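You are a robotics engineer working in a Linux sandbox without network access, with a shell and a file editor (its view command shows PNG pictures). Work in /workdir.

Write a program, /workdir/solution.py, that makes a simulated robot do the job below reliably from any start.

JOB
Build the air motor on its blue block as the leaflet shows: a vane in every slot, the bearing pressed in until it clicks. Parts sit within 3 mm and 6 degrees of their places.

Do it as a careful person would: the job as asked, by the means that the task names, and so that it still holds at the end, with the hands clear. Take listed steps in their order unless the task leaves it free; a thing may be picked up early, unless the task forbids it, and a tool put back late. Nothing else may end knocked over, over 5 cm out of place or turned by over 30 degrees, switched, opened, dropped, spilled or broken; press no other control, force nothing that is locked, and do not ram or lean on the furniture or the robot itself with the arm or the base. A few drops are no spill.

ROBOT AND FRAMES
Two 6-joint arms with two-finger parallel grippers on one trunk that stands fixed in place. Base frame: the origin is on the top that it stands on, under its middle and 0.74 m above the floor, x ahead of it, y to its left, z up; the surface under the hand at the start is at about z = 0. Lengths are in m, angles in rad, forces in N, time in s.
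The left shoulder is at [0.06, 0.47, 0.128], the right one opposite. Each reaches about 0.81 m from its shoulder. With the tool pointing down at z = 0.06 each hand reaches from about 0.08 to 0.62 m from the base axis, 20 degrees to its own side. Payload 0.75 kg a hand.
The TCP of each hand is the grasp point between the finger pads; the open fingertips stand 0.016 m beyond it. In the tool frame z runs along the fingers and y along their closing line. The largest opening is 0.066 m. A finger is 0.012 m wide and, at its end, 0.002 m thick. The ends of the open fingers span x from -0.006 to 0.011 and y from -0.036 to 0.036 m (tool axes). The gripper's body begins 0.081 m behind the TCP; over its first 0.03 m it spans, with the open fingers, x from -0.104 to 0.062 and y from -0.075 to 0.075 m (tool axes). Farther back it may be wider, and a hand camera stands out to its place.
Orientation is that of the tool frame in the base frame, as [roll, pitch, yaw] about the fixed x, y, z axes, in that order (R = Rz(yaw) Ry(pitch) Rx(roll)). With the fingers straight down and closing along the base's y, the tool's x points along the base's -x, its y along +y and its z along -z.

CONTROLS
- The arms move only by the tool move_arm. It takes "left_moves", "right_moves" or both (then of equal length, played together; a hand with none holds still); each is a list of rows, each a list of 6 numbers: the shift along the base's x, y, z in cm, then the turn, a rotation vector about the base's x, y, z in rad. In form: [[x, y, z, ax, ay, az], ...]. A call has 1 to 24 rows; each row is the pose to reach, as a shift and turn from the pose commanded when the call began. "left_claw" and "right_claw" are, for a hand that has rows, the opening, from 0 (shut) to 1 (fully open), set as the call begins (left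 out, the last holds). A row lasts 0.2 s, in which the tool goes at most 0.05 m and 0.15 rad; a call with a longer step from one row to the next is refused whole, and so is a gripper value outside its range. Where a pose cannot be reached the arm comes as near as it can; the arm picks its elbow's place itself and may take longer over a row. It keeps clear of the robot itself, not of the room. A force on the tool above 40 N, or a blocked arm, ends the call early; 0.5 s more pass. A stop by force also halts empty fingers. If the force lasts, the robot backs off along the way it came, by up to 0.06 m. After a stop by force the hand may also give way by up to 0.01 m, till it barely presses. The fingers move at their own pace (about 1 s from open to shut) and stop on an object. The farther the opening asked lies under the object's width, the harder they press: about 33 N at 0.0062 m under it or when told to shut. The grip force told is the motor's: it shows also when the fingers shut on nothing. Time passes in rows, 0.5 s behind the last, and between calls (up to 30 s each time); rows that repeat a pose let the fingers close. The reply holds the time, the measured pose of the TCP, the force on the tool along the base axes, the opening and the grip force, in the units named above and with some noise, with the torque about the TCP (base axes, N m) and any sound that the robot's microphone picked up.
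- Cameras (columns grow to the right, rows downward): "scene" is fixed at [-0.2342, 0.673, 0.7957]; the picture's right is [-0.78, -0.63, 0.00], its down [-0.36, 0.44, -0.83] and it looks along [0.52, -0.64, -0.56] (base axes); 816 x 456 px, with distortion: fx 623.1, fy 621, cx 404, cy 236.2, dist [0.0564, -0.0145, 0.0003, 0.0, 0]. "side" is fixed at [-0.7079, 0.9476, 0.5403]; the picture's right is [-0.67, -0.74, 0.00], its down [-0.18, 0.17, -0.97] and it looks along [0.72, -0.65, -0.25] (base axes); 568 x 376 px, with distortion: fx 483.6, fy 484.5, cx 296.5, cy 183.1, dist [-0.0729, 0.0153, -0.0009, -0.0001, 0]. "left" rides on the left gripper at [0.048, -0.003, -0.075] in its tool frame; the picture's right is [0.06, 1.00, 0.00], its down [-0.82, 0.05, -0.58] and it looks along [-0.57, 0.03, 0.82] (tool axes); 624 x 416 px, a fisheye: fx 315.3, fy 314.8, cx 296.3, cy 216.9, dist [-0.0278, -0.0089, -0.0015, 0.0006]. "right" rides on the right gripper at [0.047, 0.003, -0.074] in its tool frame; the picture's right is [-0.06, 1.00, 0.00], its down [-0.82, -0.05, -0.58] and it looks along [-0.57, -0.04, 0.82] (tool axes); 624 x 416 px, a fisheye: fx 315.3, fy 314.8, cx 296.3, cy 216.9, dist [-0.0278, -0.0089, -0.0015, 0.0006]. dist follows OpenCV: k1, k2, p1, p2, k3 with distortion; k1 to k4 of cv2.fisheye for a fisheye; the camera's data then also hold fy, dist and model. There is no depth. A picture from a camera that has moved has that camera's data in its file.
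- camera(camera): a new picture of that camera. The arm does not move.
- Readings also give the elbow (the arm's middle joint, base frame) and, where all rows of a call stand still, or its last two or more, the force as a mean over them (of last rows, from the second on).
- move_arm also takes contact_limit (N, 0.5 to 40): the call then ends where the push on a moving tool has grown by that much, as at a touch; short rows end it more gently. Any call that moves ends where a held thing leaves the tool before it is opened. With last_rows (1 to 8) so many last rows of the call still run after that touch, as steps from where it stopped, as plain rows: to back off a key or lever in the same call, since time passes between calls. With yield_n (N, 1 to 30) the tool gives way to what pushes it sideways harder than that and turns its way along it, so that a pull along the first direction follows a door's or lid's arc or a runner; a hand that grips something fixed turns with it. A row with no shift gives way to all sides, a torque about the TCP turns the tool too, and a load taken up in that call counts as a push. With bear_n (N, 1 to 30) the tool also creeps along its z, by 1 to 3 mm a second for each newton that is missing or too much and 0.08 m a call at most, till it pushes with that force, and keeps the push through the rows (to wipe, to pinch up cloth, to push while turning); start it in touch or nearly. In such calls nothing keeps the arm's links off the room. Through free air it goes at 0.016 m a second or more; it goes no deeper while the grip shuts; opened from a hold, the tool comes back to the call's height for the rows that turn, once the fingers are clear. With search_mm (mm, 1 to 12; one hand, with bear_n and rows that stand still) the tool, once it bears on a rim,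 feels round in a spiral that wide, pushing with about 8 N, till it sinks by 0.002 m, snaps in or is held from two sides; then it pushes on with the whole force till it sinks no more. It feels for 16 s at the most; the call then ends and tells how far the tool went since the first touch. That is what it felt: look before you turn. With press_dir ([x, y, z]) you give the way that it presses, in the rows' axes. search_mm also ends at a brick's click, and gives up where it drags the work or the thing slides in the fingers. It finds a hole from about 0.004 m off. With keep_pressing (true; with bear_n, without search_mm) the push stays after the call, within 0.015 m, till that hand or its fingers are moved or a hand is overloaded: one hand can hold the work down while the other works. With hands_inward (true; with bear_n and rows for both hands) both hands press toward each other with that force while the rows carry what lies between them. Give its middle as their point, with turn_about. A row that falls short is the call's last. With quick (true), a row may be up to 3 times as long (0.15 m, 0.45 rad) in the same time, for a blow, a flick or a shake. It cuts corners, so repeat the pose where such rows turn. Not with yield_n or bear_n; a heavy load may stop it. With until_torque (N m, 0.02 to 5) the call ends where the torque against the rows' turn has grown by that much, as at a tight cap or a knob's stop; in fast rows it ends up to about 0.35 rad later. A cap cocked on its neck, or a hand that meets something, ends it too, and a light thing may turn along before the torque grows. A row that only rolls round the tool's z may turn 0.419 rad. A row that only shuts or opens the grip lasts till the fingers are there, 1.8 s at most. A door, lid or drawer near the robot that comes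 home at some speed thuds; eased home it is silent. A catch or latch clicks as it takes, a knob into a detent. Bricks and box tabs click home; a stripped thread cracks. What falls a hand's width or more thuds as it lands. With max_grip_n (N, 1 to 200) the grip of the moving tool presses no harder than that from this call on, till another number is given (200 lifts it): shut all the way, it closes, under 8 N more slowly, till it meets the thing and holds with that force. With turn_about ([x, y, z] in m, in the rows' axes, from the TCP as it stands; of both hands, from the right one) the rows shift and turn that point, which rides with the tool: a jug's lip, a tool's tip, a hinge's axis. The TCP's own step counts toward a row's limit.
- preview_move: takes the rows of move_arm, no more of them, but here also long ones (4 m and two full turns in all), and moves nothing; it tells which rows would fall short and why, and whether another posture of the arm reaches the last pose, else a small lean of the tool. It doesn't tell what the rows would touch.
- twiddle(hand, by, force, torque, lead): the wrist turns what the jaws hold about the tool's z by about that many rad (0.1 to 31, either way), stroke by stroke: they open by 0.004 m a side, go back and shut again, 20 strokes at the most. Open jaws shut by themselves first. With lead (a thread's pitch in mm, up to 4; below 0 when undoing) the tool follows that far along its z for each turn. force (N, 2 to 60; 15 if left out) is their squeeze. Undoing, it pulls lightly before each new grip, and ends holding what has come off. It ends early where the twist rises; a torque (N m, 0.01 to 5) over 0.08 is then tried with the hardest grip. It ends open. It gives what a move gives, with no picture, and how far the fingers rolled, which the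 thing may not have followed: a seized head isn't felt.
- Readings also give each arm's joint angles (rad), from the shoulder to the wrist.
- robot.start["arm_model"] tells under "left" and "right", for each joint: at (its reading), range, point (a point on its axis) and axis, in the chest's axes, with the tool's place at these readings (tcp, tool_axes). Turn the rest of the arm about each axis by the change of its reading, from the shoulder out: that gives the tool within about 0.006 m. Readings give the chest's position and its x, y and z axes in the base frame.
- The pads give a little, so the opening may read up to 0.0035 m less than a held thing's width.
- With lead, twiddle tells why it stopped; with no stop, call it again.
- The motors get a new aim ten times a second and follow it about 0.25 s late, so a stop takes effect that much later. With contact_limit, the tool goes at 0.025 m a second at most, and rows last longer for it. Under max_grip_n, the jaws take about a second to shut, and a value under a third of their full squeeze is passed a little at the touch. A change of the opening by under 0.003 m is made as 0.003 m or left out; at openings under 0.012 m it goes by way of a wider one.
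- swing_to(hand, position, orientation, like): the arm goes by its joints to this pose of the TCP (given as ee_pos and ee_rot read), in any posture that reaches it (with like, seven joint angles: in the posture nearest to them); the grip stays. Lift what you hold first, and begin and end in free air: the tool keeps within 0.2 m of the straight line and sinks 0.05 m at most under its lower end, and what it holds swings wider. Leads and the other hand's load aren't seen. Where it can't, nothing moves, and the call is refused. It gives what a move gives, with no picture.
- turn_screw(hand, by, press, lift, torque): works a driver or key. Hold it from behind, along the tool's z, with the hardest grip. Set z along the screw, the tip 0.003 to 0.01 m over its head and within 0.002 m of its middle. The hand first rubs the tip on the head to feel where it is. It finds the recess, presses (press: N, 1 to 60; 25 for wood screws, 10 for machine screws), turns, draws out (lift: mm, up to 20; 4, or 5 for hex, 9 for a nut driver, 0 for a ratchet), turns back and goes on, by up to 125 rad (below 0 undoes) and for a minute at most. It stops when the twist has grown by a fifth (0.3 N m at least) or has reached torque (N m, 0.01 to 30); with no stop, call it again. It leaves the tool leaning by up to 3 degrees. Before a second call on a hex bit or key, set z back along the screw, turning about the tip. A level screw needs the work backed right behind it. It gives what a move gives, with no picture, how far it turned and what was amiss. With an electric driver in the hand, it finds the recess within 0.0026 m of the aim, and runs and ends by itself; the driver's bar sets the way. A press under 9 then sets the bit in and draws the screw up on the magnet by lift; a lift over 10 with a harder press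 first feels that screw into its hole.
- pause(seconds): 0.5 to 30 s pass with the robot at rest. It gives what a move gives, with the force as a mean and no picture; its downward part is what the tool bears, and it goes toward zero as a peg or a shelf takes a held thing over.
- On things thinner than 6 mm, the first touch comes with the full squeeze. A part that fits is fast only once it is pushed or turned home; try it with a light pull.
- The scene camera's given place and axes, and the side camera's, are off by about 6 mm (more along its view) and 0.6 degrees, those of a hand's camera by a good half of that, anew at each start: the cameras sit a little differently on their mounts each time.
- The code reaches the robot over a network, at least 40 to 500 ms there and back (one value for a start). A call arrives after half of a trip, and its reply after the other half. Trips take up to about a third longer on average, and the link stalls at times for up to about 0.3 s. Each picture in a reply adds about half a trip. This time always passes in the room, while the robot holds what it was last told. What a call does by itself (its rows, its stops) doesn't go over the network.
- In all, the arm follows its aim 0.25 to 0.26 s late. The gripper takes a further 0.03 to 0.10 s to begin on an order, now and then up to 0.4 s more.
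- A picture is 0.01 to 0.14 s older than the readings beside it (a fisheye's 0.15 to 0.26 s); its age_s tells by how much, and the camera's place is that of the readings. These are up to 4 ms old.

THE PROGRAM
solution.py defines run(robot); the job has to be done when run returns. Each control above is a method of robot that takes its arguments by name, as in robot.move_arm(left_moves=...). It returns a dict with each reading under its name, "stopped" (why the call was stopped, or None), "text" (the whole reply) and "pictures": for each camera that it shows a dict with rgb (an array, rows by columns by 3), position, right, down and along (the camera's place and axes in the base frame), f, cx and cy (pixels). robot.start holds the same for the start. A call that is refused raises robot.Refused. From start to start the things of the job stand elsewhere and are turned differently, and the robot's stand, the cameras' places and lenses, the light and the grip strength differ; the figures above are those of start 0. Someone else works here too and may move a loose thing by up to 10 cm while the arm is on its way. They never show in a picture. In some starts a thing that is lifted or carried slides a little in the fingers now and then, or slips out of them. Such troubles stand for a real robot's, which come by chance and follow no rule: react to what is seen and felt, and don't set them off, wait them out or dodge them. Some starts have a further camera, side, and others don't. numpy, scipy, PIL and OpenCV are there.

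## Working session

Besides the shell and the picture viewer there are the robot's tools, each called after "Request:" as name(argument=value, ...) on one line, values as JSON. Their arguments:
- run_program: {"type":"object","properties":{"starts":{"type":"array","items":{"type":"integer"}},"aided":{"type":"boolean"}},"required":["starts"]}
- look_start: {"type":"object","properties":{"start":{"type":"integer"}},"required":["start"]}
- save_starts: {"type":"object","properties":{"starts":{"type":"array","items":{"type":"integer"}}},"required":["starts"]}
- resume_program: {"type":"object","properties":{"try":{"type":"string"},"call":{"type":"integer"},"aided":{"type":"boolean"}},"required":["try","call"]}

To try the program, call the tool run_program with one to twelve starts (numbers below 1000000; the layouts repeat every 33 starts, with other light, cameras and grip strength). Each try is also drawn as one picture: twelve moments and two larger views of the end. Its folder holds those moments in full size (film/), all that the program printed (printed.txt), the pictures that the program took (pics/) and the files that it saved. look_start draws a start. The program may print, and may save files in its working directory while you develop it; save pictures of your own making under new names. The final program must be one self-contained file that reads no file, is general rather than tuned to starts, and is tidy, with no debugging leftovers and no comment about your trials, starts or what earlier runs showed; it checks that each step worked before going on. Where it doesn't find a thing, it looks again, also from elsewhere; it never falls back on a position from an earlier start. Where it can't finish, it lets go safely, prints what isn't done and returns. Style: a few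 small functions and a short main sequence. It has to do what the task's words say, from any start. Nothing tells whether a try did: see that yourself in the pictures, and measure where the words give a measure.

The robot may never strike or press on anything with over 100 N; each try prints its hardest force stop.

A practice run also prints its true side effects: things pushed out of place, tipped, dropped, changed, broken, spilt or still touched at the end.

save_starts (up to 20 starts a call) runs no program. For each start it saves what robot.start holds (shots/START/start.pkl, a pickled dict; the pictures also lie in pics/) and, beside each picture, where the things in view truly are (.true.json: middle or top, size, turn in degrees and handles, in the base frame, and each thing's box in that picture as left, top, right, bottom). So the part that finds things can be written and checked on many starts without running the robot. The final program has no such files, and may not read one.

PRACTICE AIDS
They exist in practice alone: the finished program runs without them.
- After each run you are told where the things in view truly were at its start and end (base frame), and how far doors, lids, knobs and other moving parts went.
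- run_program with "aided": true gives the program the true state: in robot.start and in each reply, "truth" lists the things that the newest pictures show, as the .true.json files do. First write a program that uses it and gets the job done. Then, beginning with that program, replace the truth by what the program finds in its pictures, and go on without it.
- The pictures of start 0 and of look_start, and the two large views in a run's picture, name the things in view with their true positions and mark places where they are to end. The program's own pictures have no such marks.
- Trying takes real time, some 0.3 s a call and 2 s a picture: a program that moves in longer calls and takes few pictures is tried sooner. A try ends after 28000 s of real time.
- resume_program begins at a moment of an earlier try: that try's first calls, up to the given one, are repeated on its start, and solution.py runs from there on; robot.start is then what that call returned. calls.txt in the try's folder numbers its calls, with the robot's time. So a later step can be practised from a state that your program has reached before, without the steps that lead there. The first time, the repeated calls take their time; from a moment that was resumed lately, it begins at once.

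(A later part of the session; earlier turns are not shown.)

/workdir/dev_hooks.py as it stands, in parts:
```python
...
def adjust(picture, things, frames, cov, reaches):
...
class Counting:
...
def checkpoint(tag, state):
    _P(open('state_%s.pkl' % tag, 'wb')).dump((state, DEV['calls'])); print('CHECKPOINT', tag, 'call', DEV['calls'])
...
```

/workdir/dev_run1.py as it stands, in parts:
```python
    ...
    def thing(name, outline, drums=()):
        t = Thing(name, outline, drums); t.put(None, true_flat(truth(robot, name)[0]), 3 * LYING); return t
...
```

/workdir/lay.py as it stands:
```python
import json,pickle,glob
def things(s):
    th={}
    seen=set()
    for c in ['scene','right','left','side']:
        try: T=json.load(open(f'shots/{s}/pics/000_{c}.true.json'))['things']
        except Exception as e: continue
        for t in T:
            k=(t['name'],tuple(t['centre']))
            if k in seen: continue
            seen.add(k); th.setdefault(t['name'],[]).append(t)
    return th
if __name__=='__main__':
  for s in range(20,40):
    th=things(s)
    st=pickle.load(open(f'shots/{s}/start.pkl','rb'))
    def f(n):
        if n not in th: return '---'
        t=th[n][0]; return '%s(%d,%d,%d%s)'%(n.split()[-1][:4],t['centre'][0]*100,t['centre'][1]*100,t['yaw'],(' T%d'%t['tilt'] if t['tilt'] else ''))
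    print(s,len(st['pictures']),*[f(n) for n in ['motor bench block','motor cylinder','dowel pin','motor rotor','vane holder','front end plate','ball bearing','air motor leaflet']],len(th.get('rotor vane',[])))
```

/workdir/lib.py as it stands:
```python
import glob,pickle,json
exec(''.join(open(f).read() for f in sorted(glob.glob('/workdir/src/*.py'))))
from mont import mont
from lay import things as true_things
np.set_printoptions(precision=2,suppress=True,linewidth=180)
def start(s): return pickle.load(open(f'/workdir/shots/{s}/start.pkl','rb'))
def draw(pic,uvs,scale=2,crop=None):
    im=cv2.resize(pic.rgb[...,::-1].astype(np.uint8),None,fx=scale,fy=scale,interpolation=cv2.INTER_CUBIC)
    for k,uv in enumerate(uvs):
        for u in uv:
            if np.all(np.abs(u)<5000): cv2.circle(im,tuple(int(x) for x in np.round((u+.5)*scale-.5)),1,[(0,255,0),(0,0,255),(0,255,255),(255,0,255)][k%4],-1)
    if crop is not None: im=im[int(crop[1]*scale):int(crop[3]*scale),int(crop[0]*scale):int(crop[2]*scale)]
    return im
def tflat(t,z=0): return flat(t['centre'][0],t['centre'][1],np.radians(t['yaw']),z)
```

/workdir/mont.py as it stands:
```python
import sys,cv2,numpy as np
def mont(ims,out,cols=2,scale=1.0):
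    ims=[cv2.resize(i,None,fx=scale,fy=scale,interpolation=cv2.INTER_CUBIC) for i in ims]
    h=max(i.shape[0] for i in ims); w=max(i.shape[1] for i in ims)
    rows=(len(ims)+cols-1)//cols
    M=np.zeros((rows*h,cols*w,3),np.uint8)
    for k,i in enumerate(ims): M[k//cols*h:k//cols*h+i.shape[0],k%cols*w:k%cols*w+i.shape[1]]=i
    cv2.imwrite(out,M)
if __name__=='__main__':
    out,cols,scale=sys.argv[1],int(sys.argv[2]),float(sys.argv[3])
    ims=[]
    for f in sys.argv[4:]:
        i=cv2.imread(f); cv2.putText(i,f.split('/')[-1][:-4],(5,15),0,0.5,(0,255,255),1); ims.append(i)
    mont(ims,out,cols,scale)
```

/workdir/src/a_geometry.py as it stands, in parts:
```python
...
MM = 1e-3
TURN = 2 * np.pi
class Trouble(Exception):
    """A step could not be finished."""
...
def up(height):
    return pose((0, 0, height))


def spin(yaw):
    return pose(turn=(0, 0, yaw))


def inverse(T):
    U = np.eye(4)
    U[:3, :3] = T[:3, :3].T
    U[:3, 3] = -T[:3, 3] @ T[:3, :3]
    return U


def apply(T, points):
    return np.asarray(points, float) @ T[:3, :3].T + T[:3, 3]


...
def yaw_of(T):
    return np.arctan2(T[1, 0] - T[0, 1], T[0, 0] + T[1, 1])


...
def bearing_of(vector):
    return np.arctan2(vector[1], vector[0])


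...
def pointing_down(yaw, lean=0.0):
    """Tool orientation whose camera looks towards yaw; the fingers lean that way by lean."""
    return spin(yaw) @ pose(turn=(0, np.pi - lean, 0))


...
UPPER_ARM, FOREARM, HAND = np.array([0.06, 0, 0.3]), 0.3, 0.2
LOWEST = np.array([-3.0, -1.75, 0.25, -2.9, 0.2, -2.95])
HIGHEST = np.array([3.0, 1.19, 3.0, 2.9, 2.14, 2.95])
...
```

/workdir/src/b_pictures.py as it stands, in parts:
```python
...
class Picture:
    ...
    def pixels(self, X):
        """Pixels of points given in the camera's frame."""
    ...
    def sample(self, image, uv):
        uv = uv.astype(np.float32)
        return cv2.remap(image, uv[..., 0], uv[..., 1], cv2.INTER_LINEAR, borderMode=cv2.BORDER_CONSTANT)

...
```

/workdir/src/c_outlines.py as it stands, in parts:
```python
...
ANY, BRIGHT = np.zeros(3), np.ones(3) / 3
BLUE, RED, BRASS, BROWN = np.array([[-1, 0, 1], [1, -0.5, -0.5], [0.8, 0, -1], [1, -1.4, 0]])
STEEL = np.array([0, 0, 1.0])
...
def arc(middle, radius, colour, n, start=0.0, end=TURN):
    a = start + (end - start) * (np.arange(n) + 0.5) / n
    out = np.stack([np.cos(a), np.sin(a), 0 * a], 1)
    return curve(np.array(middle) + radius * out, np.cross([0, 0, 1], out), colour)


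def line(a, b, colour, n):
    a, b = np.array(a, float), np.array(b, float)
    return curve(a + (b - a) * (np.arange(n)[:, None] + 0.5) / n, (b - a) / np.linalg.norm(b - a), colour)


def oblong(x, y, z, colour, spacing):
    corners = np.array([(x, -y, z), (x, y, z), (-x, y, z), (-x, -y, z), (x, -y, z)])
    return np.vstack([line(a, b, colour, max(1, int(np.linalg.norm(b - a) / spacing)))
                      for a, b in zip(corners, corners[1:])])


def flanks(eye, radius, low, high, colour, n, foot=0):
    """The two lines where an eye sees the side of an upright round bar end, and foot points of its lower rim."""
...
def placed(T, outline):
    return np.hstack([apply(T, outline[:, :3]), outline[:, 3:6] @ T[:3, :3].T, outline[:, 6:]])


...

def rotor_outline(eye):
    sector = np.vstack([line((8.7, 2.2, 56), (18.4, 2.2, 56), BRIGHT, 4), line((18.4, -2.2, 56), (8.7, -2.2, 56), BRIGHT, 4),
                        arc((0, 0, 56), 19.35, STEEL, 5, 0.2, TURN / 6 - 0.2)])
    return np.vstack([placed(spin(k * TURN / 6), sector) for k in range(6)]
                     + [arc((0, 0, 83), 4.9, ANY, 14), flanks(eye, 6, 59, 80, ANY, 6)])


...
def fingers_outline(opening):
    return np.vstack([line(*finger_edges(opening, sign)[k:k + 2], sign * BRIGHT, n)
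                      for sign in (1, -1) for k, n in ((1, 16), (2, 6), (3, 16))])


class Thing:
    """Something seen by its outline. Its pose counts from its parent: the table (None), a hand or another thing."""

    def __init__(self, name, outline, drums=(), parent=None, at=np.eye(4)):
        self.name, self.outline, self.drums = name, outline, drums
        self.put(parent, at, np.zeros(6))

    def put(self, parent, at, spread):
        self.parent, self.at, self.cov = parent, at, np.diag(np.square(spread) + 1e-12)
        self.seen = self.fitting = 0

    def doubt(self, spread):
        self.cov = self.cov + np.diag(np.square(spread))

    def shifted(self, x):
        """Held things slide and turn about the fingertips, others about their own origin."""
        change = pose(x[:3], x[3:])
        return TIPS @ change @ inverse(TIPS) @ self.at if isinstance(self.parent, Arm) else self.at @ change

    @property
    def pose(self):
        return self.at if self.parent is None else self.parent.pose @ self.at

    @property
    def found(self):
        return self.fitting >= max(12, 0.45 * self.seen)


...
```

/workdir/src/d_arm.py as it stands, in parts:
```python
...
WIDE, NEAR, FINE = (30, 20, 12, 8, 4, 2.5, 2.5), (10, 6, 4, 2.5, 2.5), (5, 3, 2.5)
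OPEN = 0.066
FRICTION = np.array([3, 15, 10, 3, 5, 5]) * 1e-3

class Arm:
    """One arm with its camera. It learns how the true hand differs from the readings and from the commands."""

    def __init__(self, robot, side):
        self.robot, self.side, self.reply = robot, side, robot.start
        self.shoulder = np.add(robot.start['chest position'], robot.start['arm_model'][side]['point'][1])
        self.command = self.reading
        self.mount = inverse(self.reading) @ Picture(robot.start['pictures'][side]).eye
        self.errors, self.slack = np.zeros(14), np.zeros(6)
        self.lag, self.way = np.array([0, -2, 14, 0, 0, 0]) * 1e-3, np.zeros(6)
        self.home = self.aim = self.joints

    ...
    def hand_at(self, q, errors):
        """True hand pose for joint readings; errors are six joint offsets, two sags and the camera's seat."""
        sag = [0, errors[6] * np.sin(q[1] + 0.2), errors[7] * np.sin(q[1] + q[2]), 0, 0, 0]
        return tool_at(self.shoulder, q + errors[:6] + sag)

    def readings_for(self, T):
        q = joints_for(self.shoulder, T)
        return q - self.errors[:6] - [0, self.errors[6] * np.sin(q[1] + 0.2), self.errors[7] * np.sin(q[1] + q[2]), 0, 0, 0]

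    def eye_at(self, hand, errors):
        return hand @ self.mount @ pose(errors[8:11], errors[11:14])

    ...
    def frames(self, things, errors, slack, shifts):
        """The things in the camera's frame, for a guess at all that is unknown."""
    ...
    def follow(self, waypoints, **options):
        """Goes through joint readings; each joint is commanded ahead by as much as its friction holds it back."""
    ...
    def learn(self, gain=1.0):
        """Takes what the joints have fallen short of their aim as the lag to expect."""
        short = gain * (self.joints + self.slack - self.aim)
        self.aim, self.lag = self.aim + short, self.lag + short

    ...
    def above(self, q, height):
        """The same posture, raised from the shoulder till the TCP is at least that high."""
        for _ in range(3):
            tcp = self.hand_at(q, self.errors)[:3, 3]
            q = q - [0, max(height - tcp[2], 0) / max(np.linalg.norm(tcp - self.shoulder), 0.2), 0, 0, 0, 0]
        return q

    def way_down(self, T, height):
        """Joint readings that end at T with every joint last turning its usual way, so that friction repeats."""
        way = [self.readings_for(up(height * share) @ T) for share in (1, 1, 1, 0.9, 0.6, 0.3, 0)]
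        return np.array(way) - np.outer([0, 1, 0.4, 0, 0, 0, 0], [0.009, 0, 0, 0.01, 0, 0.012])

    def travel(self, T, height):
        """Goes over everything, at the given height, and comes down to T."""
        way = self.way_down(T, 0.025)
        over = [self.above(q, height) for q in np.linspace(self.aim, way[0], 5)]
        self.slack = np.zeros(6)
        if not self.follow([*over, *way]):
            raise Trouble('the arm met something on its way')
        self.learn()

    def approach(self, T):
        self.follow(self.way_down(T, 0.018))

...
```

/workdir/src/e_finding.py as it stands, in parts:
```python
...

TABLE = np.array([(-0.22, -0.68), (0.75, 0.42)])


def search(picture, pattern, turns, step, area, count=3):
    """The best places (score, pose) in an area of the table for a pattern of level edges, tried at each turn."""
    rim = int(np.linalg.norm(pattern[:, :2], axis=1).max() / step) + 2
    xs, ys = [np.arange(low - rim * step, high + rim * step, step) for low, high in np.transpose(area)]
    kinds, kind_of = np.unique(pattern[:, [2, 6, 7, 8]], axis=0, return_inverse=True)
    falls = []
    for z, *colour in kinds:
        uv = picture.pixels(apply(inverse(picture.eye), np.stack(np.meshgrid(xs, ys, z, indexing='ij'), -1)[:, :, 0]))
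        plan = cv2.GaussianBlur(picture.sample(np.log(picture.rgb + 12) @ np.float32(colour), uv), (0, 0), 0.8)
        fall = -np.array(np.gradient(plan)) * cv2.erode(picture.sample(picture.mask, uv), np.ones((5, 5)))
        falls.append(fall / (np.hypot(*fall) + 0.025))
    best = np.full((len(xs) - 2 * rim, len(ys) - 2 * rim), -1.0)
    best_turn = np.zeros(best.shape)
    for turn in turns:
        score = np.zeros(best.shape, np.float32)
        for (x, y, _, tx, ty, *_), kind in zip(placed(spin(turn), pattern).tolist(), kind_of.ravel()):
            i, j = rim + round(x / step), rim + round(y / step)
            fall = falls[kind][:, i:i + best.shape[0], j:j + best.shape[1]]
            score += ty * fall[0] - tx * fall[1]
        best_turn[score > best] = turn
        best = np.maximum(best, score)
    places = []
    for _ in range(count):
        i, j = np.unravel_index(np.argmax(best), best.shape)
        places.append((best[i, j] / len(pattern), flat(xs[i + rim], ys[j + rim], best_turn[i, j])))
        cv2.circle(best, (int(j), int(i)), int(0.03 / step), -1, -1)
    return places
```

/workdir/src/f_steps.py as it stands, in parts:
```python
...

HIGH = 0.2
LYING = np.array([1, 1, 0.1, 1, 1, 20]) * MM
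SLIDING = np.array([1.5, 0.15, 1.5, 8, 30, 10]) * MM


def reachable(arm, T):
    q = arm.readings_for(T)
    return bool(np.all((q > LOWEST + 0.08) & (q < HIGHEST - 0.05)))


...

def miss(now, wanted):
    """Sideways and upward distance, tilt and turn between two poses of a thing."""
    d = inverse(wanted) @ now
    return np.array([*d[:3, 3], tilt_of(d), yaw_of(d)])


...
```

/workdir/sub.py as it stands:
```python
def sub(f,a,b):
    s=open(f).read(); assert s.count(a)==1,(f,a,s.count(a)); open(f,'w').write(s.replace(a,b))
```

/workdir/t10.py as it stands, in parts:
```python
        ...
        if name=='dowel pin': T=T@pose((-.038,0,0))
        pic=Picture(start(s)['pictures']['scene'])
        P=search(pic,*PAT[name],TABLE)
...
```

View /workdir/v/a.png

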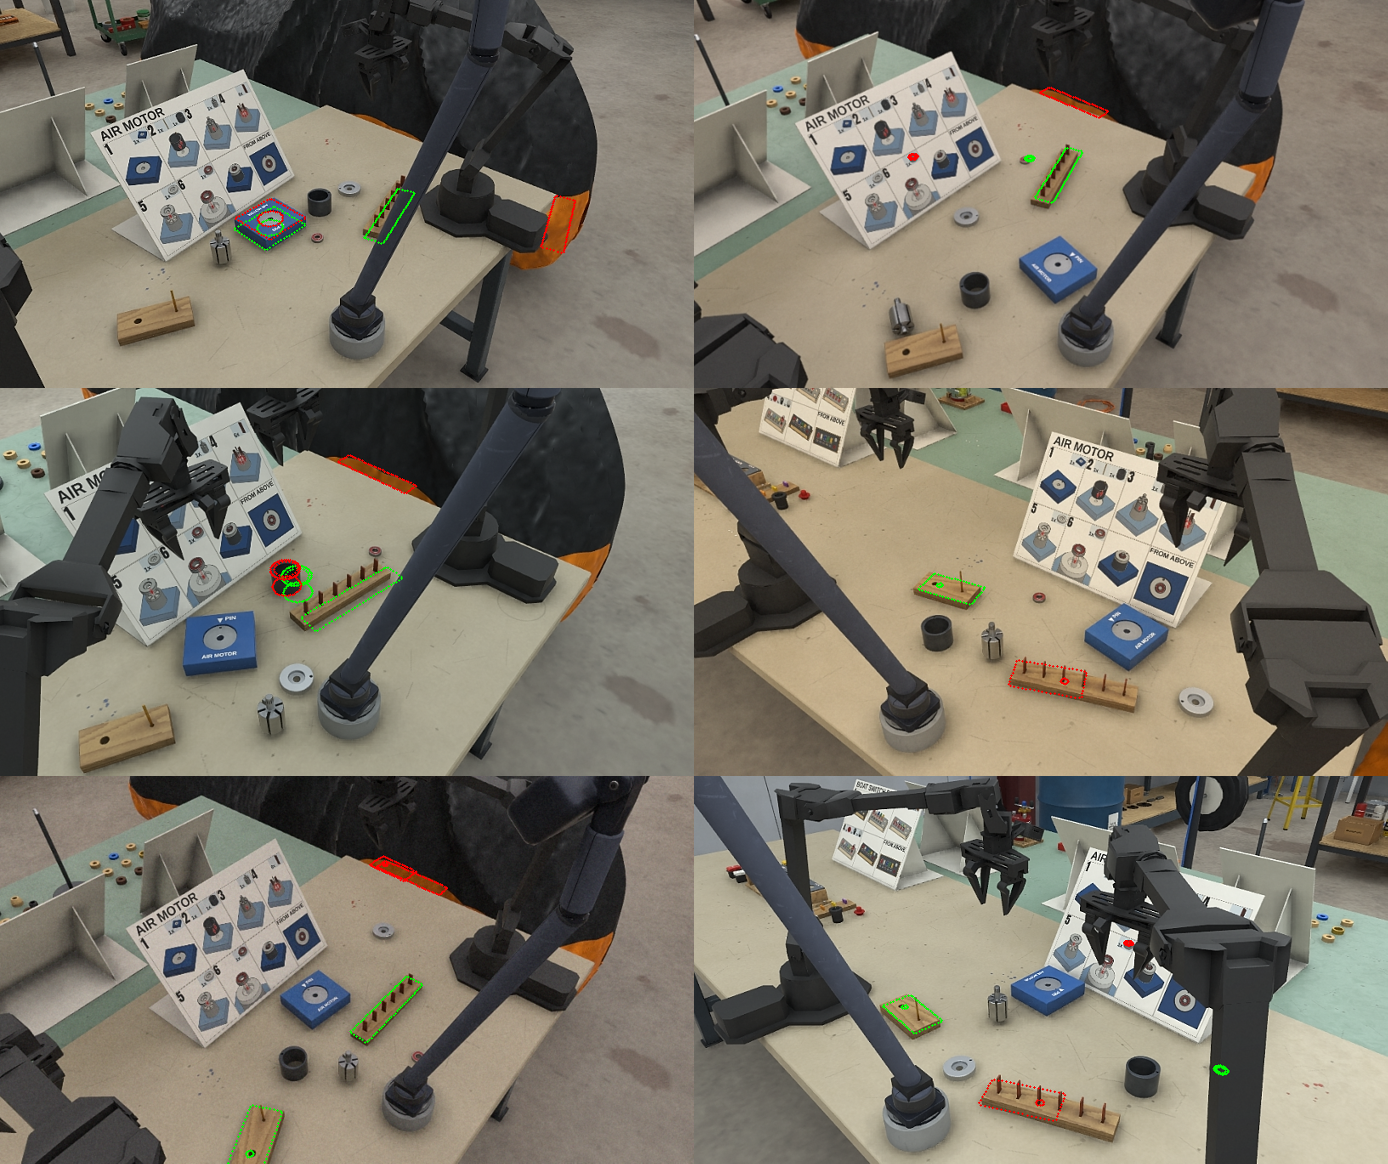

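```bash
cd /workdir; python - <<'E'
from lib import *
SH={'L':np.array([.06,.47]),'R':np.array([.06,-.47])}
print('     block   cyl    pin    rotor  vanes(min-max)      plate  bearing   pole-dist block')
for s in range(33):
    th=true_things(s)
    def d(n):
        if n not in th: return ' --/-- '
        c=np.array(th[n][0]['centre'][:2]); return '%2.0f/%2.0f '%tuple(100*np.linalg.norm(c-SH[k]) for k in 'LR')
    V=np.array([t['centre'][:2] for t in th['rotor vane']]); dv=[np.linalg.norm(V-SH[k],axis=1)*100 for k in 'LR']
    print('%2d'%s,d('motor bench block'),d('motor cylinder'),d('dowel pin'),d('motor rotor'),'%2.0f-%2.0f/%2.0f-%2.0f '%(dv[0].min(),dv[0].max(),dv[1].min(),dv[1].max()),d('front end plate'),d('ball bearing'),'%2.0f'%(100*np.linalg.norm(th['motor bench block'][0]['centre'][:2])))
E
```

```text
     block   cyl    pin    rotor  vanes(min-max)      plate  bearing   pole-dist block
 0 67/40  56/55  40/56  49/46  79-97/26-28  79/16  98/46  34
 1 46/49  63/44  47/57  34/65  79-95/22-32  76/43  75/23  16
 2 72/44  37/59  38/68  49/50  56-74/30-42  86/30  55/61  43
 3 49/49  31/64  26/74  45/64  63-79/18-31  70/32  61/43  21
 4 63/33  33/63  25/69  37/57  56-74/20-38  51/50  48/50  22
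 5 53/53  58/36  38/66  50/46  76-93/22-24  63/36  70/37  30
 6 58/37  46/54  34/65  39/68  78-96/28-31  68/49  93/38  17
 7 72/43  44/53  36/68  56/42  66-84/14-30  92/35  97/26  42
 8 61/45  48/47  42/66  52/59  73-90/22-34  79/20  80/37  31
 9 66/45  38/57  38/70  25/71  79-97/33-36  54/40  102/22  37
10 60/45  21/77  47/57  54/60  64-82/17-32  93/25  75/33  31
11 65/46  76/35  36/70  52/58  74-92/16-23  86/29  65/37  37
12 71/28  59/40  57/55  43/70  85-101/18-24  76/43  93/32  30
13 64/50  65/38  54/61  74/24  75-91/31-41  96/22  73/35  39
14 58/41  45/52  44/62  51/65  68-86/14-30  77/35  75/29  23
15 58/60  18/77  37/70  54/46  68-85/22-36  64/31  74/41  42
16 42/59  54/68  33/73  51/61  58-74/23-36  63/43  51/44  26
17 47/55  66/39  29/70  37/57  59-76/21-38  46/48  84/19  26
18 59/48  32/65  45/72  45/54  75-93/22-30  78/38  62/32  32
19 50/69  72/38  26/70  41/64  52-69/30-43  41/54  84/45  44
20 78/38  47/64  34/69  48/47  63-78/16-34  57/55  82/24  44
21 62/46  49/49  38/71  39/55  69-87/15-26  101/18  79/32  34
22 57/40  74/20  55/52  47/71  70-85/17-34  95/33  106/24  20
23 48/57  52/66  30/69  38/68  62-78/28-43  87/40  63/56  29
24 62/46  44/57  30/69  46/49  58-75/23-39  92/30  59/36  34
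25 51/54  73/34  34/71  32/64  60-77/19-35  90/14  93/31  29
26 46/50  55/51  43/71  33/63  69-87/14-27  52/66  76/37  14
27 49/60  47/51  30/71  31/64  70-87/18-26  61/41  49/45  34
28 50/47  32/63  34/75  43/68  64-78/20-38  53/56  84/33  18
29 45/52  53/62  23/72  30/65  56-72/25-38  67/40  85/28  18
30 42/55  54/53  27/73  49/65  65-79/17-35  79/35  56/60  19
31 63/36  88/32  47/56  50/63  82-99/16-23  70/49  80/34  26
32 76/40  67/51  45/71  47/51  66-82/18-28  49/58  63/41  44
```

```bash
cd /workdir
python - <<'E'
from sub import sub
f='src/c_outlines.py'
s=open(f).read(); i=s.index('class Thing:')
s=s[:i]+'''def leaflet_outline(eye):
    return np.vstack([line((-210, -96 + 153 * k, 262 * k), (210, -96 + 153 * k, 262 * k), ANY, 22) for k in np.linspace(0, 1, 16)])


# ---------------------------------------------------------------- the things

TIPS = pose((0.0036, 0, 0.012))


class Thing:
    """Something seen by its outline. Its pose counts from its parent: the table (None), a hand or another thing.

    drums are its solid round parts; pattern holds the level edges to search for, at the given turns and step;
    mark is a dark spot that tells how it is turned, among the turns at multiples of the mark's last number.
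    """

    def __init__(self, name, outline, drums=(), pattern=(), turns=(0,), step=0.002, mark=None):
        self.name, self.outline, self.drums, self.mark = name, outline, drums, mark
        self.pattern, self.turns, self.step = pattern, turns, step
        self.put(None, None, np.zeros(6))

    def put(self, parent, at, spread):
        self.parent, self.at, self.cov = parent, at, np.diag(np.square(spread) + 1e-12)
        self.seen = self.fitting = 0
        return self

    def doubt(self, spread):
        self.cov = self.cov + np.diag(np.square(spread))

    def shifted(self, x):
        """Held things slide and turn about the fingertips, others about their own origin."""
        change = pose(x[:3], x[3:])
        return TIPS @ change @ inverse(TIPS) @ self.at if isinstance(self.parent, Arm) else self.at @ change

    @property
    def pose(self):
        return self.at if self.parent is None else self.parent.pose @ self.at

    @property
    def points(self):
        return apply(self.pose, self.outline(np.array([200, 100, 300]))[:, :3])

    @property
    def found(self):
        return self.fitting >= max(12, 0.45 * self.seen)


class Bench:
    """The two arms and what is known of the things on the table."""

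    def __init__(self, robot):
        self.robot, self.arms = robot, [Arm(robot, side, self) for side in ('right', 'left')]
        self.leaflet = Thing('leaflet', leaflet_outline, turns=np.arange(-2, -1.15, 0.02), step=0.005, pattern=[
            line((-210, -96, 2), (210, -96, 2), STEEL, 30), line((210, 57, 262), (-210, 57, 262), STEEL, 30)])
        self.block = Thing('block', block_outline, turns=np.arange(0, np.pi, 0.06), step=0.003,
                           pattern=[oblong(60, 55, 34, BLUE, 8), arc((0, 0, 32), 29, -BLUE, 30)],
                           mark=(0, 24.7, 31.5, np.pi / 2))
        self.holder = Thing('vane holder', vane_holder_outline, turns=np.arange(0, np.pi, 0.04), step=0.003,
                            pattern=[oblong(112, 23, 18, -BLUE, 7)])
        self.stand = Thing('pin stand', pin_stand_outline, turns=np.arange(0, np.pi, 0.06), step=0.003,
                           pattern=[oblong(65, 32, 19, -BLUE, 7)], mark=(-30, 0, 19, np.pi))
        self.cylinder = Thing('cylinder', cylinder_outline, [(29, 0, 45)], mark=(0, 24.7, 45, 0.01), pattern=[
            arc((0, 0, 45), 29, -BRIGHT, 40), arc((0, 0, 0), 29, -BRIGHT, 40), arc((0, 0, 45), 29, BLUE, 30),
            arc((0, 0, 45), 23, -BLUE, 20)])
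        self.plate = Thing('front plate', plate_outline, [(28.7, 0, 12)], mark=(0, 24.7, 12, 0.01), step=0.0015, pattern=[
            arc((0, 0, 12), 29, BLUE, 40), arc((0, 0, 12), 29, BRIGHT, 30), arc((0, 0, 6), 6.5, -BRIGHT, 12)])
        self.rotor = Thing('rotor', rotor_outline, [(19.3, 12, 56), (6, 0, 82)], turns=np.arange(8) * TURN / 48, step=0.0015,
                           pattern=[rotor_face(), arc((0, 0, 56), 19.5, BLUE, 24)])
        self.bearing = Thing('bearing', bearing_outline, [(13.8, 0, 8)], step=0.0012,
                             pattern=[arc((0, 0, 8), 11.8, RED, 30), arc((0, 0, 8), 7.8, -RED, 20)])
        self.loose = [self.block, self.holder, self.stand, self.cylinder, self.plate, self.rotor, self.bearing]
        self.pin = Thing('pin', pin_outline, [(2, 0, 68)])
        self.vanes = [Thing('vane', vane_outline) for _ in range(6)]

    def obstacles(self, *but):
        """Points on the camera pole and on all known things that are not in a hand."""
        pole = [arc((0, 0, z), 46 if z < 60 else 22, ANY, 12)[:, :3] for z in range(20, 700, 20)]
        things = [thing for thing in [self.leaflet, *self.loose, self.pin, *self.vanes]
                  if thing.at is not None and thing not in but and thing.parent not in self.arms]
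        return np.vstack(pole + [thing.points for thing in things])


'''
open(f,'w').write(s)
sub(f,'''def rotor_outline(eye):
''','''def rotor_face():
''')
sub(f,'''    return np.vstack([placed(spin(k * TURN / 6), sector) for k in range(6)]
                     + [arc((0, 0, 83), 4.9, ANY, 14), flanks(eye, 6, 59, 80, ANY, 6)])
''','''    return np.vstack([placed(spin(k * TURN / 6), sector) for k in range(6)])


def rotor_outline(eye):
    return np.vstack([rotor_face(), arc((0, 0, 83), 4.9, ANY, 14), flanks(eye, 6, 59, 80, ANY, 6)])
''')
f='src/d_arm.py'
sub(f,"""    def __init__(self, robot, side):
        self.robot, self.side, self.reply = robot, side, robot.start
""","""    def __init__(self, robot, side, bench):
        self.robot, self.side, self.bench, self.reply = robot, side, bench, robot.start
""")
sub(f,"self.home = self.aim = self.joints","self.aim, self.parked = self.joints, False")
sub(f,"FRICTION = np","""HAND_BOXES = np.array([[(-104, -75, -150), (62, 75, -81)], [(-40, -40, -240), (40, 40, -150)],
                       [(-35, -68, -81), (24, 68, -27)], [(-17, -48, -27), (15, 48, 0)]]) * MM
FRICTION = np""")
s=open(f).read(); i=s.index('    def travel('); j=s.index('    def approach(')
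s=s[:i]+'''    def clearance(self, q, obstacles, boxes=HAND_BOXES):
        """The least distance of the hand and forearm from the obstacles and the table."""
        hand = self.hand_at(q, self.errors)
        points = apply(inverse(hand), obstacles)[:, None]
        gaps = np.linalg.norm(np.maximum(np.maximum(boxes[:, 0] - points, points - boxes[:, 1]), 0), axis=2)
        elbow = apply(pose(self.shoulder, (0, 0, q[0])) @ pose(turn=(0, q[1], 0)), UPPER_ARM)
        forearm = apply(hand, [0, 0, -HAND]) - elbow
        along = np.clip((obstacles - elbow) @ forearm / FOREARM ** 2, 0, 1)
        lowest = hand[2, 3] + np.min(boxes[0] * hand[2, :3], axis=0).sum()
        return min(gaps.min(), lowest, np.linalg.norm(elbow + along[:, None] * forearm - obstacles, axis=1).min() - 0.035)

    def drawn_in(self, q):
        return np.array([q[0], -0.35, 1.95, 0, 1.55, q[5]])

    def route(self, goal):
        """The lowest way to a posture that keeps clear, swung round at full reach or with the hand drawn in."""
        obstacles, routes = self.bench.obstacles(), []
        for height in (0.2, 0.26, 0.33):
            for corners in ([self.aim, goal], [self.aim, self.drawn_in(self.aim), self.drawn_in(goal), goal]):
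                way = [self.above(q, height) for a, b in zip(corners, corners[1:])
                       for q in np.linspace(a, b, 2 + int(np.abs(b - a)[:5].max() / 0.12))]
                room = min(self.clearance(q, obstacles) for q in way)
                if room > 0.035:
                    return way
                routes.append((room, way))
        return max(routes, key=lambda route: route[0])[1]

    def travel(self, T):
        """Goes over everything and comes down to T; the other arm makes way."""
        for other in self.bench.arms:
            if other is not self:
                other.park()
        way = self.way_down(T, 0.025)
        near = np.linalg.norm(self.pose[:2, 3] - T[:2, 3]) < 0.02 and np.abs(way[0] - self.aim)[3:].max() < 0.3
        self.slack, self.parked = np.zeros(6), False
        if not self.follow([*([] if near else self.route(way[0])), *way]):
            raise Trouble('the arm met something on its way')
        self.learn()

    def park(self):
        if not self.parked:
            goal = np.array([0.45 * np.sign(self.shoulder[1]), -0.5, 1.7, 0, 1.9, 0])
            self.parked = self.follow([*self.route(goal), goal])

'''+s[j:]
open(f,'w').write(s)
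f='src/e_finding.py'
sub(f,"TABLE = np.array([(-0.22, -0.68), (0.75, 0.42)])","""TABLE = np.array([(-0.2, -0.62), (0.68, 0.4)])
LYING = np.array([1, 1, 0.1, 1, 1, 20]) * MM""")
sub(f,'''def search(picture, pattern, turns, step, area, count=3):
    """The best places (score, pose) in an area of the table for a pattern of level edges, tried at each turn."""
''','''def search(picture, thing, area, count=3):
    """The best places (score, pose) for a thing's pattern in an area of the table."""
    pattern, step = np.vstack(thing.pattern), thing.step
''')
sub(f,"for turn in turns:","for turn in thing.turns:")
open(f,'a').write('''def turned_by_mark(picture, thing):
    """The thing's pose, turned so that its mark lies on the darkest spot."""
    turns = np.arange(0, TURN - 1e-6, thing.mark[3])
    spot = arc(thing.mark[:3], 1.2, ANY, 8)[:, :3]
    uv = picture.pixels(np.array([apply(inverse(picture.eye) @ thing.pose @ spin(turn), spot) for turn in turns]))
    light = picture.sample(picture.rgb, uv).mean((1, 2)) + 255 * (1 - picture.sample(picture.mask, uv).min(1))
    return thing.at @ spin(turns[np.argmin(light)])


def reachable(arm, T):
    q = arm.readings_for(T)
    return bool(np.all((q > LOWEST + 0.08) & (q < HIGHEST - 0.05)))


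def view_of(arm, point, distance, yaw=0.0, lean=0.0):
    """A hand pose that looks at a point from a distance, leaning outwards or standing off as far as it must."""
    outward, obstacles = bearing_of(point - arm.shoulder), arm.bench.obstacles()
    for further in (0, 0.04, 0.09, 0.15):
        for more in np.arange(0, 1.05 - lean, 0.1):
            T = pose(point) @ spin(outward) @ pose(turn=(0, -more, 0)) @ pointing_down(yaw, lean) @ up(-distance - further)
            if reachable(arm, T) and reachable(arm, up(0.025) @ T) and T[2, 3] > 0.12 \\
                    and arm.clearance(arm.readings_for(T), obstacles) > 0.035:
                return T
    raise Trouble('a place cannot be viewed')


def around(thing, reach):
    return thing.pose[:2, 3] + np.array([[-reach], [reach]])


def calibrate(arm, block):
    """Learns the arm's joint offsets and its camera's seat from several views of the block and of the fingers."""
    fingers = Thing('fingers', lambda eye: fingers_outline(arm.opening)).put(arm, np.eye(4), np.zeros(6))
    cov = block_diag(np.diag(np.array([20, 4, 15, 30, 30, 60, 2, 8, 3, 3, 6, 6, 6, 6]) ** 2 * 1e-6), block.cov)
    good = 0
    for distance, yaw, lean in ((0.17, 0, 0), (0.13, 0, 0.4), (0.12, 0.8, 0), (0.12, -0.8, 0), (0.1, 0.3, -0.2), (0.1, -0.3, 0.2)):
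        arm.travel(view_of(arm, apply(block.pose, [0, 0, 0.034]), distance, yaw, lean))
        picture = arm.picture(False)
        if not good:
            guess = block.at
            block.at = search(picture, block, around(block, 0.12))[0][1]
        x, after, counts = adjust(
            picture, [block, fingers],
            lambda x: arm.frames([block, fingers], arm.errors + x[:14], x[20:], np.append(x[14:20], np.zeros(6))),
            block_diag(cov, np.eye(6) * 0.0012 ** 2), WIDE)
        print('calibrate', counts, np.round((arm.errors + x[:14]) * 1e3, 1))
        if counts[0][1] > max(60, 0.55 * counts[0][0]):
            arm.errors, block.at, cov, good = arm.errors + x[:14], block.shifted(x[14:20]), after[:20, :20], good + 1
            picture.eye = arm.eye_at(arm.hand_at(arm.joints + x[20:], arm.errors), arm.errors)
            block.at = turned_by_mark(picture, block)
    block.put(None, block.at, LYING)


def survey(arm):
    """Pictures of the arm's side of the table from high above."""
    pictures, inwards = [], -np.sign(arm.shoulder[1])
    for waist, reach, lean in ((0.1, 0.26, -0.1), (0.3, 0.33, 0.2), (0.9, 0.33, 0.25), (1.3, 0.26, -0.1), (1.55, 0.25, 0.4)):
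        T = spin(inwards * waist) @ pose((reach, 0, 0.31)) @ pointing_down(0, lean)
        arm.travel(pose((*arm.shoulder[:2], 0)) @ T)
        pictures.append(arm.picture())
    return pictures


''')
s=open('src/f_steps.py').read(); i=s.index('def reachable'); j=s.index('def miss(')
s=s[:i]+s[j:]; s=s.replace("HIGH = 0.2\nLYING = np.array([1, 1, 0.1, 1, 1, 20]) * MM\n","").replace(", HIGH)",")"); open('src/f_steps.py','w').write(s)
E
cat > dev_run2.py <<'E'
def run(robot):
    robot = Counting(robot)
    b = Bench(robot)
    for arm in b.arms: arm.park()
    scene = Picture(robot.camera(camera='scene')['pictures']['scene'])
    for t in (b.leaflet, b.block):
        score, at = search(scene, t, TABLE)[0]; t.put(None, at, LYING * [15, 15, 1, 1, 1, 3]); print(t.name, score, at[:2, 3], yaw_of(at))
    pics = []
    for arm in sorted(b.arms, key=lambda a: np.linalg.norm(a.shoulder - b.block.pose[:3, 3])):
        calibrate(arm, b.block); print(b.block.pose[:2, 3] * 1e3, np.degrees(yaw_of(b.block.pose)))
        pics += survey(arm)
    for p in pics + [scene]: p.rgb = p.rgb.astype(np.uint8); p.mask = p.mask.astype(np.uint8)
    checkpoint('survey', dict(bench=b, pics=pics, scene=scene))
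    print('.\n' * 1200)
E
./build.sh dev_hooks.py dev_run2.py
```

```text
(no output)
```

Request:
run_program(starts=[4,19])

```text
start 4: the program ran to its end; ended at 202 s after 67 calls; force stops 0; side effects: none; picture: runs/015_start4/film.png
truly, at the start (base frame, m): motor bench block middle [0.16, -0.153, 0.017], turned 112.0 degrees; motor cylinder middle [0.16, 0.152, 0.023], turned 179.0 degrees; dowel pin middle [0.07, 0.217, 0.039], turned -57.0 degrees; motor rotor middle [0.085, 0.098, 0.042], turned -174.0 degrees; rotor vane middle [0.044, -0.094, 0.028], turned -1.0 degrees; rotor vane middle [0.043, -0.13, 0.028], turned -1.0 degrees; rotor vane middle [0.043, -0.166, 0.028], turned -1.0 degrees; rotor vane middle [0.042, -0.202, 0.028], turned -1.0 degrees; rotor vane middle [0.041, -0.238, 0.028], turned -1.0 degrees; rotor vane middle [0.041, -0.274, 0.028], turned -1.0 degrees; front end plate middle [-0.115, -0.004, 0.006], turned -42.0 degrees; ball bearing middle [0.21, 0.01, 0.004], turned -135.0 degrees; rod handle leaflet middle [0.706, 0.32, 0.113], turned 90.0 degrees
truly, at the end (base frame, m): motor bench block middle [0.16, -0.153, 0.017], turned 112.0 degrees; motor cylinder middle [0.16, 0.152, 0.023], turned 179.0 degrees; dowel pin middle [0.07, 0.217, 0.039], turned -57.0 degrees; motor rotor middle [0.085, 0.098, 0.042], turned -174.0 degrees; rotor vane middle [0.044, -0.094, 0.028], turned -1.0 degrees; rotor vane middle [0.043, -0.13, 0.028], turned -1.0 degrees; rotor vane middle [0.043, -0.166, 0.028], turned -1.0 degrees; rotor vane middle [0.042, -0.202, 0.028], turned -1.0 degrees; rotor vane middle [0.041, -0.238, 0.028], turned -1.0 degrees; rotor vane middle [0.041, -0.274, 0.028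], turned -1.0 degrees; front end plate middle [-0.115, -0.004, 0.006], turned -42.0 degrees; ball bearing middle [0.21, 0.01, 0.004], turned -135.0 degrees; rotor holder middle [0.049, 0.248, 0.01], turned -57.0 degrees; air motor leaflet middle [0.358, -0.049, 0.133], turned -89.0 degrees
 0.2   0.5   1.7   4.1   3.    0. ]
[ 143.04 -168.74] 116.86310213335024
CHECKPOINT survey call 67
.
.
.
.
.
.
.
.
.
.
.
.
.
.
.
.
.
.
.
.
.
.
.
.
.
.
.
.
.
.
.
.
.
.
.
.
.
.
.
.
.
.
.
.
.
.
.
.
.
.
.
.
.
.
.
.
.
.
.
.
.
.
.
.
.
.
.
.
.
.
.
.
.
.
.
.
.
.
.
.
.
.
.
.
.
.
.
.
.
.
.
.
.
.
.
.
.
.
.
.
.
.
.
.
.
.
.
.
.
.
.
.
.
.
.
.
.
.
.
.
.
.
.
.
.
.
.
.
.
.
.
.
.
.
.
.
.
.
.
.
.
.
.
.
.
.
.
.
.
.
.
.
.
.
.
.
.
.
.
.
.
.
.
.
.
.
.
.
.
.
.
.
.
.
.
.
.
.
.
.
.
.
.
.
.
.
.
.
.
.
.
.
.
.
.
.
.
.
.
.
.
.
.
.
.
.
.
.
.
.
.
.
.
.
.
.
.
.
.
.
.
.
.
.
.
.
.
.
.
.
.
.
.
.
.
.
.
.
.
.
.
.
.
.
.
.
.
.
.
.
.
.
.
.
.
.
.
.
.
.
.
.
.
.
.
.
.
.
.
.
.
.
.
.
.
.
.
.
.
.
.
.
.
.
.
.
.
.
.
.
.
.
.
.
.
.
.
.
.
.
.
.
.
.
.
.
.
.
.
.
.
.
.
.
.
.
.
.
.
.
.
.
.
.
.
.
.
.
.
.
.
.
.
.
.
.
.
.
.
.
.
.
.
.
.
.
.
.
.
.
.
.
.
.
.
.
.
.
.
.
.
.
.
.
.
.
.
.
.
.
.
.
.
.
.
.
.
.
.
.
.
.
.
.
.
.
.
.
.
.
.
.
.
.
.
.
.
.
.
.
.
.
.
.
.
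.
.
.
.
.
.
.
.
.
.
.
.
.
.
.
.
.
.
.
.
.
.
.
.
.
.
.
.
.
.
.
.
.
.
.
.
.
.
.
.
.
.
.
.
.
.
.
.
.
.
.
.
.
.
.
.
.
.
.
.
.
.
.
.
.
.
.
.
.
.
.
.
.
.
.
.
.
.
.
.
.
.
.
.
.
.
.
.
.
.
.
.
.
.
.
.
.
.
.
.
.
.
.
.
.
.
.
.
.
.
.
.
.
.
.
.
.
.
.
.
.
.
.
.
.
.
.
.
.
.
.
.
.
.
.
.
.
.
.
.
.
.
.
.
.
.
.
.
.
.
.
.
.
.
.
.
.
.
.
.
.
.
.
.
.
.
.
.
.
.
.
.
.
.
.
.
.
.
.
.
.
.
.
.
.
.
.
.
.
.
.
.
.
.
.
.
.
.
.
.
.
.
.
.
.
.
.
.
.
.
.
.
.
.
.
.
.
.
.
.
.
.
.
.
.
.
.
.
.
.
.
.
.
.
.
.
.
.
.
.
.
.
.
.
.
.
.
.
.
.
.
.
.
.
.
.
.
.
.
.
.
.
.
.
.
.
.
.
.
.
.
.
.
.
.
.
.
.
.
.
.
.
.
.
.
.
.
.
.
.
.
.
.
.
.
.
.
.
.
.
.
.
.
.
.
.
.
.
.
.
.
.
.
.
.
.
.
.
.
.
.
.
.
.
.
.
.
.
.
.
.
.
.
.
.
.
.
.
.
.
.
.
.
.
.
.
.
.
.
.
.
.
.
.
.
.
.
.
.
.
.
.
.
.
.
.
.
.
.
.
.
.
.
.
.
.
.
.
.
.
.
.
.
.
.
.
.
.
.
.
.
.
.
.
.
.
.
.
.
.
.
.
.
.
.
.
.
.
.
.
.
.
.
.
.
.
.
.
.
.
.
.
.
.
.
.
.
.
.
.
.
.
.
.
.
.
.
.
.
.
.
.
.
.
.
.
.
.
.
.
.
.
.
.
.
.
.
.
.
.
.
.
.
.
.
.
.
.
.
.
.
.
.
.
.
.
.
.
.
.
.
.
.
.
.
.
.
.
.
.
.
.
.
.
.
.
.
.
.
.
.
.
.
.
.
.
.
.
.
.
.
.
.
.
.
.
.
.
.
.
.
.
.
.
.
.
.
.
.
.
.
.
.
.
.
.
.
.
.
.
.
.
.
.
.
.
.
.
.
.
.
.
.
.
.
.
.
.
.
.
.
.
.
.
.
.
.
.
.
.
.
.
.
.
.
.
.
.
.
.
.
.
.
.
.
.
.
.
.
.
.
.
.
.
.
.
.
.
.
.
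.
.
.
.
.
.
.
.
.
.
.
.
.
.
.
.
.
.
.
.
.
.
.
.
.
.
.
.
.
.
.
.
.
.
.
.
.
.
.
.
.
.
.
.
.
.
.
.
.
.
.
.
.
.
.
.
.
.
.
.
.
.
.
.
.
.
.
.
.
.
.
.
.
.
.
.
.
.
.
.
.
.
.
.
.
.
.
.
.
.
.
.
.
.
.
.
.
.
.
.
.
.
.
.
.
.
.
.
.
.
.
.
.
.
.
.
.
.
.
.
.
.
.
.
.
.
.
.
.
.
.
.
.
.
.
.
.
.
.
.
.
.
.
.
.
.
.
.
.
.
.
.
.
.
.
.
.
.
.
.
.
.
.
.
.
.
.
.
.
.
.
.
.
.
.
.
.
.
.
.
.
.
.
.
.
.
.
.
.
.
.
.
.
.
.

start 19: the program ran to its end; ended at 218 s after 68 calls; force stops 0; side effects: none; picture: runs/015_start19/film.png
truly, at the start (base frame, m): motor bench block middle [0.42, 0.122, 0.017], turned -180.0 degrees; motor cylinder middle [0.327, -0.195, 0.023], turned -167.0 degrees; dowel pin middle [0.152, 0.224, 0.039], turned -93.0 degrees; motor rotor middle [0.281, 0.13, 0.042], turned 101.0 degrees; rotor vane middle [0.132, -0.044, 0.028], turned 24.0 degrees; rotor vane middle [0.146, -0.077, 0.028], turned 24.0 degrees; rotor vane middle [0.161, -0.11, 0.028], turned 24.0 degrees; rotor vane middle [0.175, -0.143, 0.028], turned 24.0 degrees; rotor vane middle [0.19, -0.175, 0.028], turned 24.0 degrees; rotor vane middle [0.204, -0.208, 0.028], turned 24.0 degrees; front end plate middle [0.128, 0.062, 0.006], turned -95.0 degrees; ball bearing middle [0.46, -0.265, 0.004], turned -54.0 degrees; vane holder middle [0.168, -0.126, 0.009], turned -66.0 degrees; rotor holder middle [0.154, 0.262, 0.01], turned -93.0 degrees; air motor leaflet middle [0.599, 0.006, 0.133], turned -90.0 degrees
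truly, at the end (base frame, m): motor bench block middle [0.42, 0.122, 0.017], turned -180.0 degrees; motor cylinder middle [0.327, -0.195, 0.023], turned -167.0 degrees; dowel pin middle [0.152, 0.224, 0.039], turned -93.0 degrees; motor rotor middle [0.281, 0.13, 0.042], turned 101.0 degrees; rotor vane middle [0.132, -0.044, 0.028], turned 24.0 degrees; rotor vane middle [0.146, -0.077, 0.028], turned 24.0 degrees; rotor vane middle [0.161, -0.11, 0.028], turned 24.0 degrees; rotor vane middle [0.175, -0.143, 0.028], turned 24.0 degrees; rotor vane middle [0.19, -0.175, 0.028], turned 24.0 degrees; rotor vane middle [0.204, -0.208, 0.028], turned 24.0 degrees; front end plate middle [0.128, 0.062, 0.006], turned -95.0 degrees; ball bearing middle [0.46, -0.265, 0.004], turned -54.0 degrees; vane holder middle [0.168, -0.126, 0.009], turned -66.0 degrees; rotor holder middle [0.154, 0.262, 0.01], turned -93.0 degrees
   0.2   5.   -7.6  -2.8  -3.5  -5.6]
[415.42 117.47] 178.68100501578743
CHECKPOINT survey call 68
.
.
.
.
.
.
.
.
.
.
.
.
.
.
.
.
.
.
.
.
.
.
.
.
.
.
.
.
.
.
.
.
.
.
.
.
.
.
.
.
.
.
.
.
.
.
.
.
.
.
.
.
.
.
.
.
.
.
.
.
.
.
.
.
.
.
.
.
.
.
.
.
.
.
.
.
.
.
.
.
.
.
.
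.
.
.
.
.
.
.
.
.
.
.
.
.
.
.
.
.
.
.
.
.
.
.
.
.
.
.
.
.
.
.
.
.
.
.
.
.
.
.
.
.
.
.
.
.
.
.
.
.
.
.
.
.
.
.
.
.
.
.
.
.
.
.
.
.
.
.
.
.
.
.
.
.
.
.
.
.
.
.
.
.
.
.
.
.
.
.
.
.
.
.
.
.
.
.
.
.
.
.
.
.
.
.
.
.
.
.
.
.
.
.
.
.
.
.
.
.
.
.
.
.
.
.
.
.
.
.
.
.
.
.
.
.
.
.
.
.
.
.
.
.
.
.
.
.
.
.
.
.
.
.
.
.
.
.
.
.
.
.
.
.
.
.
.
.
.
.
.
.
.
.
.
.
.
.
.
.
.
.
.
.
.
.
.
.
.
.
.
.
.
.
.
.
.
.
.
.
.
.
.
.
.
.
.
.
.
.
.
.
.
.
.
.
.
.
.
.
.
.
.
.
.
.
.
.
.
.
.
.
.
.
.
.
.
.
.
.
.
.
.
.
.
.
.
.
.
.
.
.
.
.
.
.
.
.
.
.
.
.
.
.
.
.
.
.
.
.
.
.
.
.
.
.
.
.
.
.
.
.
.
.
.
.
.
.
.
.
.
.
.
.
.
.
.
.
.
.
.
.
.
.
.
.
.
.
.
.
.
.
.
.
.
.
.
.
.
.
.
.
.
.
.
.
.
.
.
.
.
.
.
.
.
.
.
.
.
.
.
.
.
.
.
.
.
.
.
.
.
.
.
.
.
.
.
.
.
.
.
.
.
.
.
.
.
.
.
.
.
.
.
.
.
.
.
.
.
.
.
.
.
.
.
.
.
.
.
.
.
.
.
.
.
.
.
.
.
.
.
.
.
.
.
.
.
.
.
.
.
.
.
.
.
.
.
.
.
.
.
.
.
.
.
.
.
.
.
.
.
.
.
.
.
.
.
.
.
.
.
.
.
.
.
.
.
.
.
.
.
.
.
.
.
.
.
.
.
.
.
.
.
.
.
.
.
.
.
.
.
.
.
.
.
.
.
.
.
.
.
.
.
.
.
.
.
.
.
.
.
.
.
.
.
.
.
.
.
.
.
.
.
.
.
.
.
.
.
.
.
.
.
.
.
.
.
.
.
.
.
.
.
.
.
.
.
.
.
.
.
.
.
.
.
.
.
.
.
.
.
.
.
.
.
.
.
.
.
.
.
.
.
.
.
.
.
.
.
.
.
.
.
.
.
.
.
.
.
.
.
.
.
.
.
.
.
.
.
.
.
.
.
.
.
.
.
.
.
.
.
.
.
.
.
.
.
.
.
.
.
.
.
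.
.
.
.
.
.
.
.
.
.
.
.
.
.
.
.
.
.
.
.
.
.
.
.
.
.
.
.
.
.
.
.
.
.
.
.
.
.
.
.
.
.
.
.
.
.
.
.
.
.
.
.
.
.
.
.
.
.
.
.
.
.
.
.
.
.
.
.
.
.
.
.
.
.
.
.
.
.
.
.
.
.
.
.
.
.
.
.
.
.
.
.
.
.
.
.
.
.
.
.
.
.
.
.
.
.
.
.
.
.
.
.
.
.
.
.
.
.
.
.
.
.
.
.
.
.
.
.
.
.
.
.
.
.
.
.
.
.
.
.
.
.
.
.
.
.
.
.
.
.
.
.
.
.
.
.
.
.
.
.
.
.
.
.
.
.
.
.
.
.
.
.
.
.
.
.
.
.
.
.
.
.
.
.
.
.
.
.
.
.
.
.
.
.
.
.
.
.
.
.
.
.
.
.
.
.
.
.
.
.
.
.
.
.
.
.
.
.
.
.
.
.
.
.
.
.
.
.
.
.
.
.
.
.
.
.
.
.
.
.
.
.
.
.
.
.
.
.
.
.
.
.
.
.
.
.
.
.
.
.
.
.
.
.
.
.
.
.
.
.
.
.
.
.
.
.
.
.
.
.
.
.
.
.
.
.
.
.
.
.
.
.
.
.
.
.
.
.
.
.
.
.
.
.
.
.
.
.
.
.
.
.
.
.
.
.
.
.
.
.
.
.
.
.
.
.
.
.
.
.
.
.
.
.
.
.
.
.
.
.
.
.
.
.
.
.
.
.
.
.
.
.
.
.
.
.
.
.
.
.
.
.
.
.
.
.
.
.
.
.
.
.
.
.
.
.
.
.
.
.
.
.
.
.
.
.
.
.
.
.
.
.
.
.
.
.
.
.
.
.
.
.
.
.
.
.
.
.
.
.
.
.
.
.
.
.
.
.
.
.
.
.
.
.
.
.
.
.
.
.
.
.
.
.
.
.
.
.
.
.
.
.
.
.
.
.
.
.
.
.
.
.
.
.
.
.
.
.
.
.
.
.
.
.
.
.
.
.
.
.
.
.
.
.
.
.
.
.
.
.
.
.
.
.
.
.
.
.
.
.
.
.
.
.
.
.
.
.
.
.
.
.
.
.
.
.
.
.
.
.
.
.
.
.
.
.
.
```

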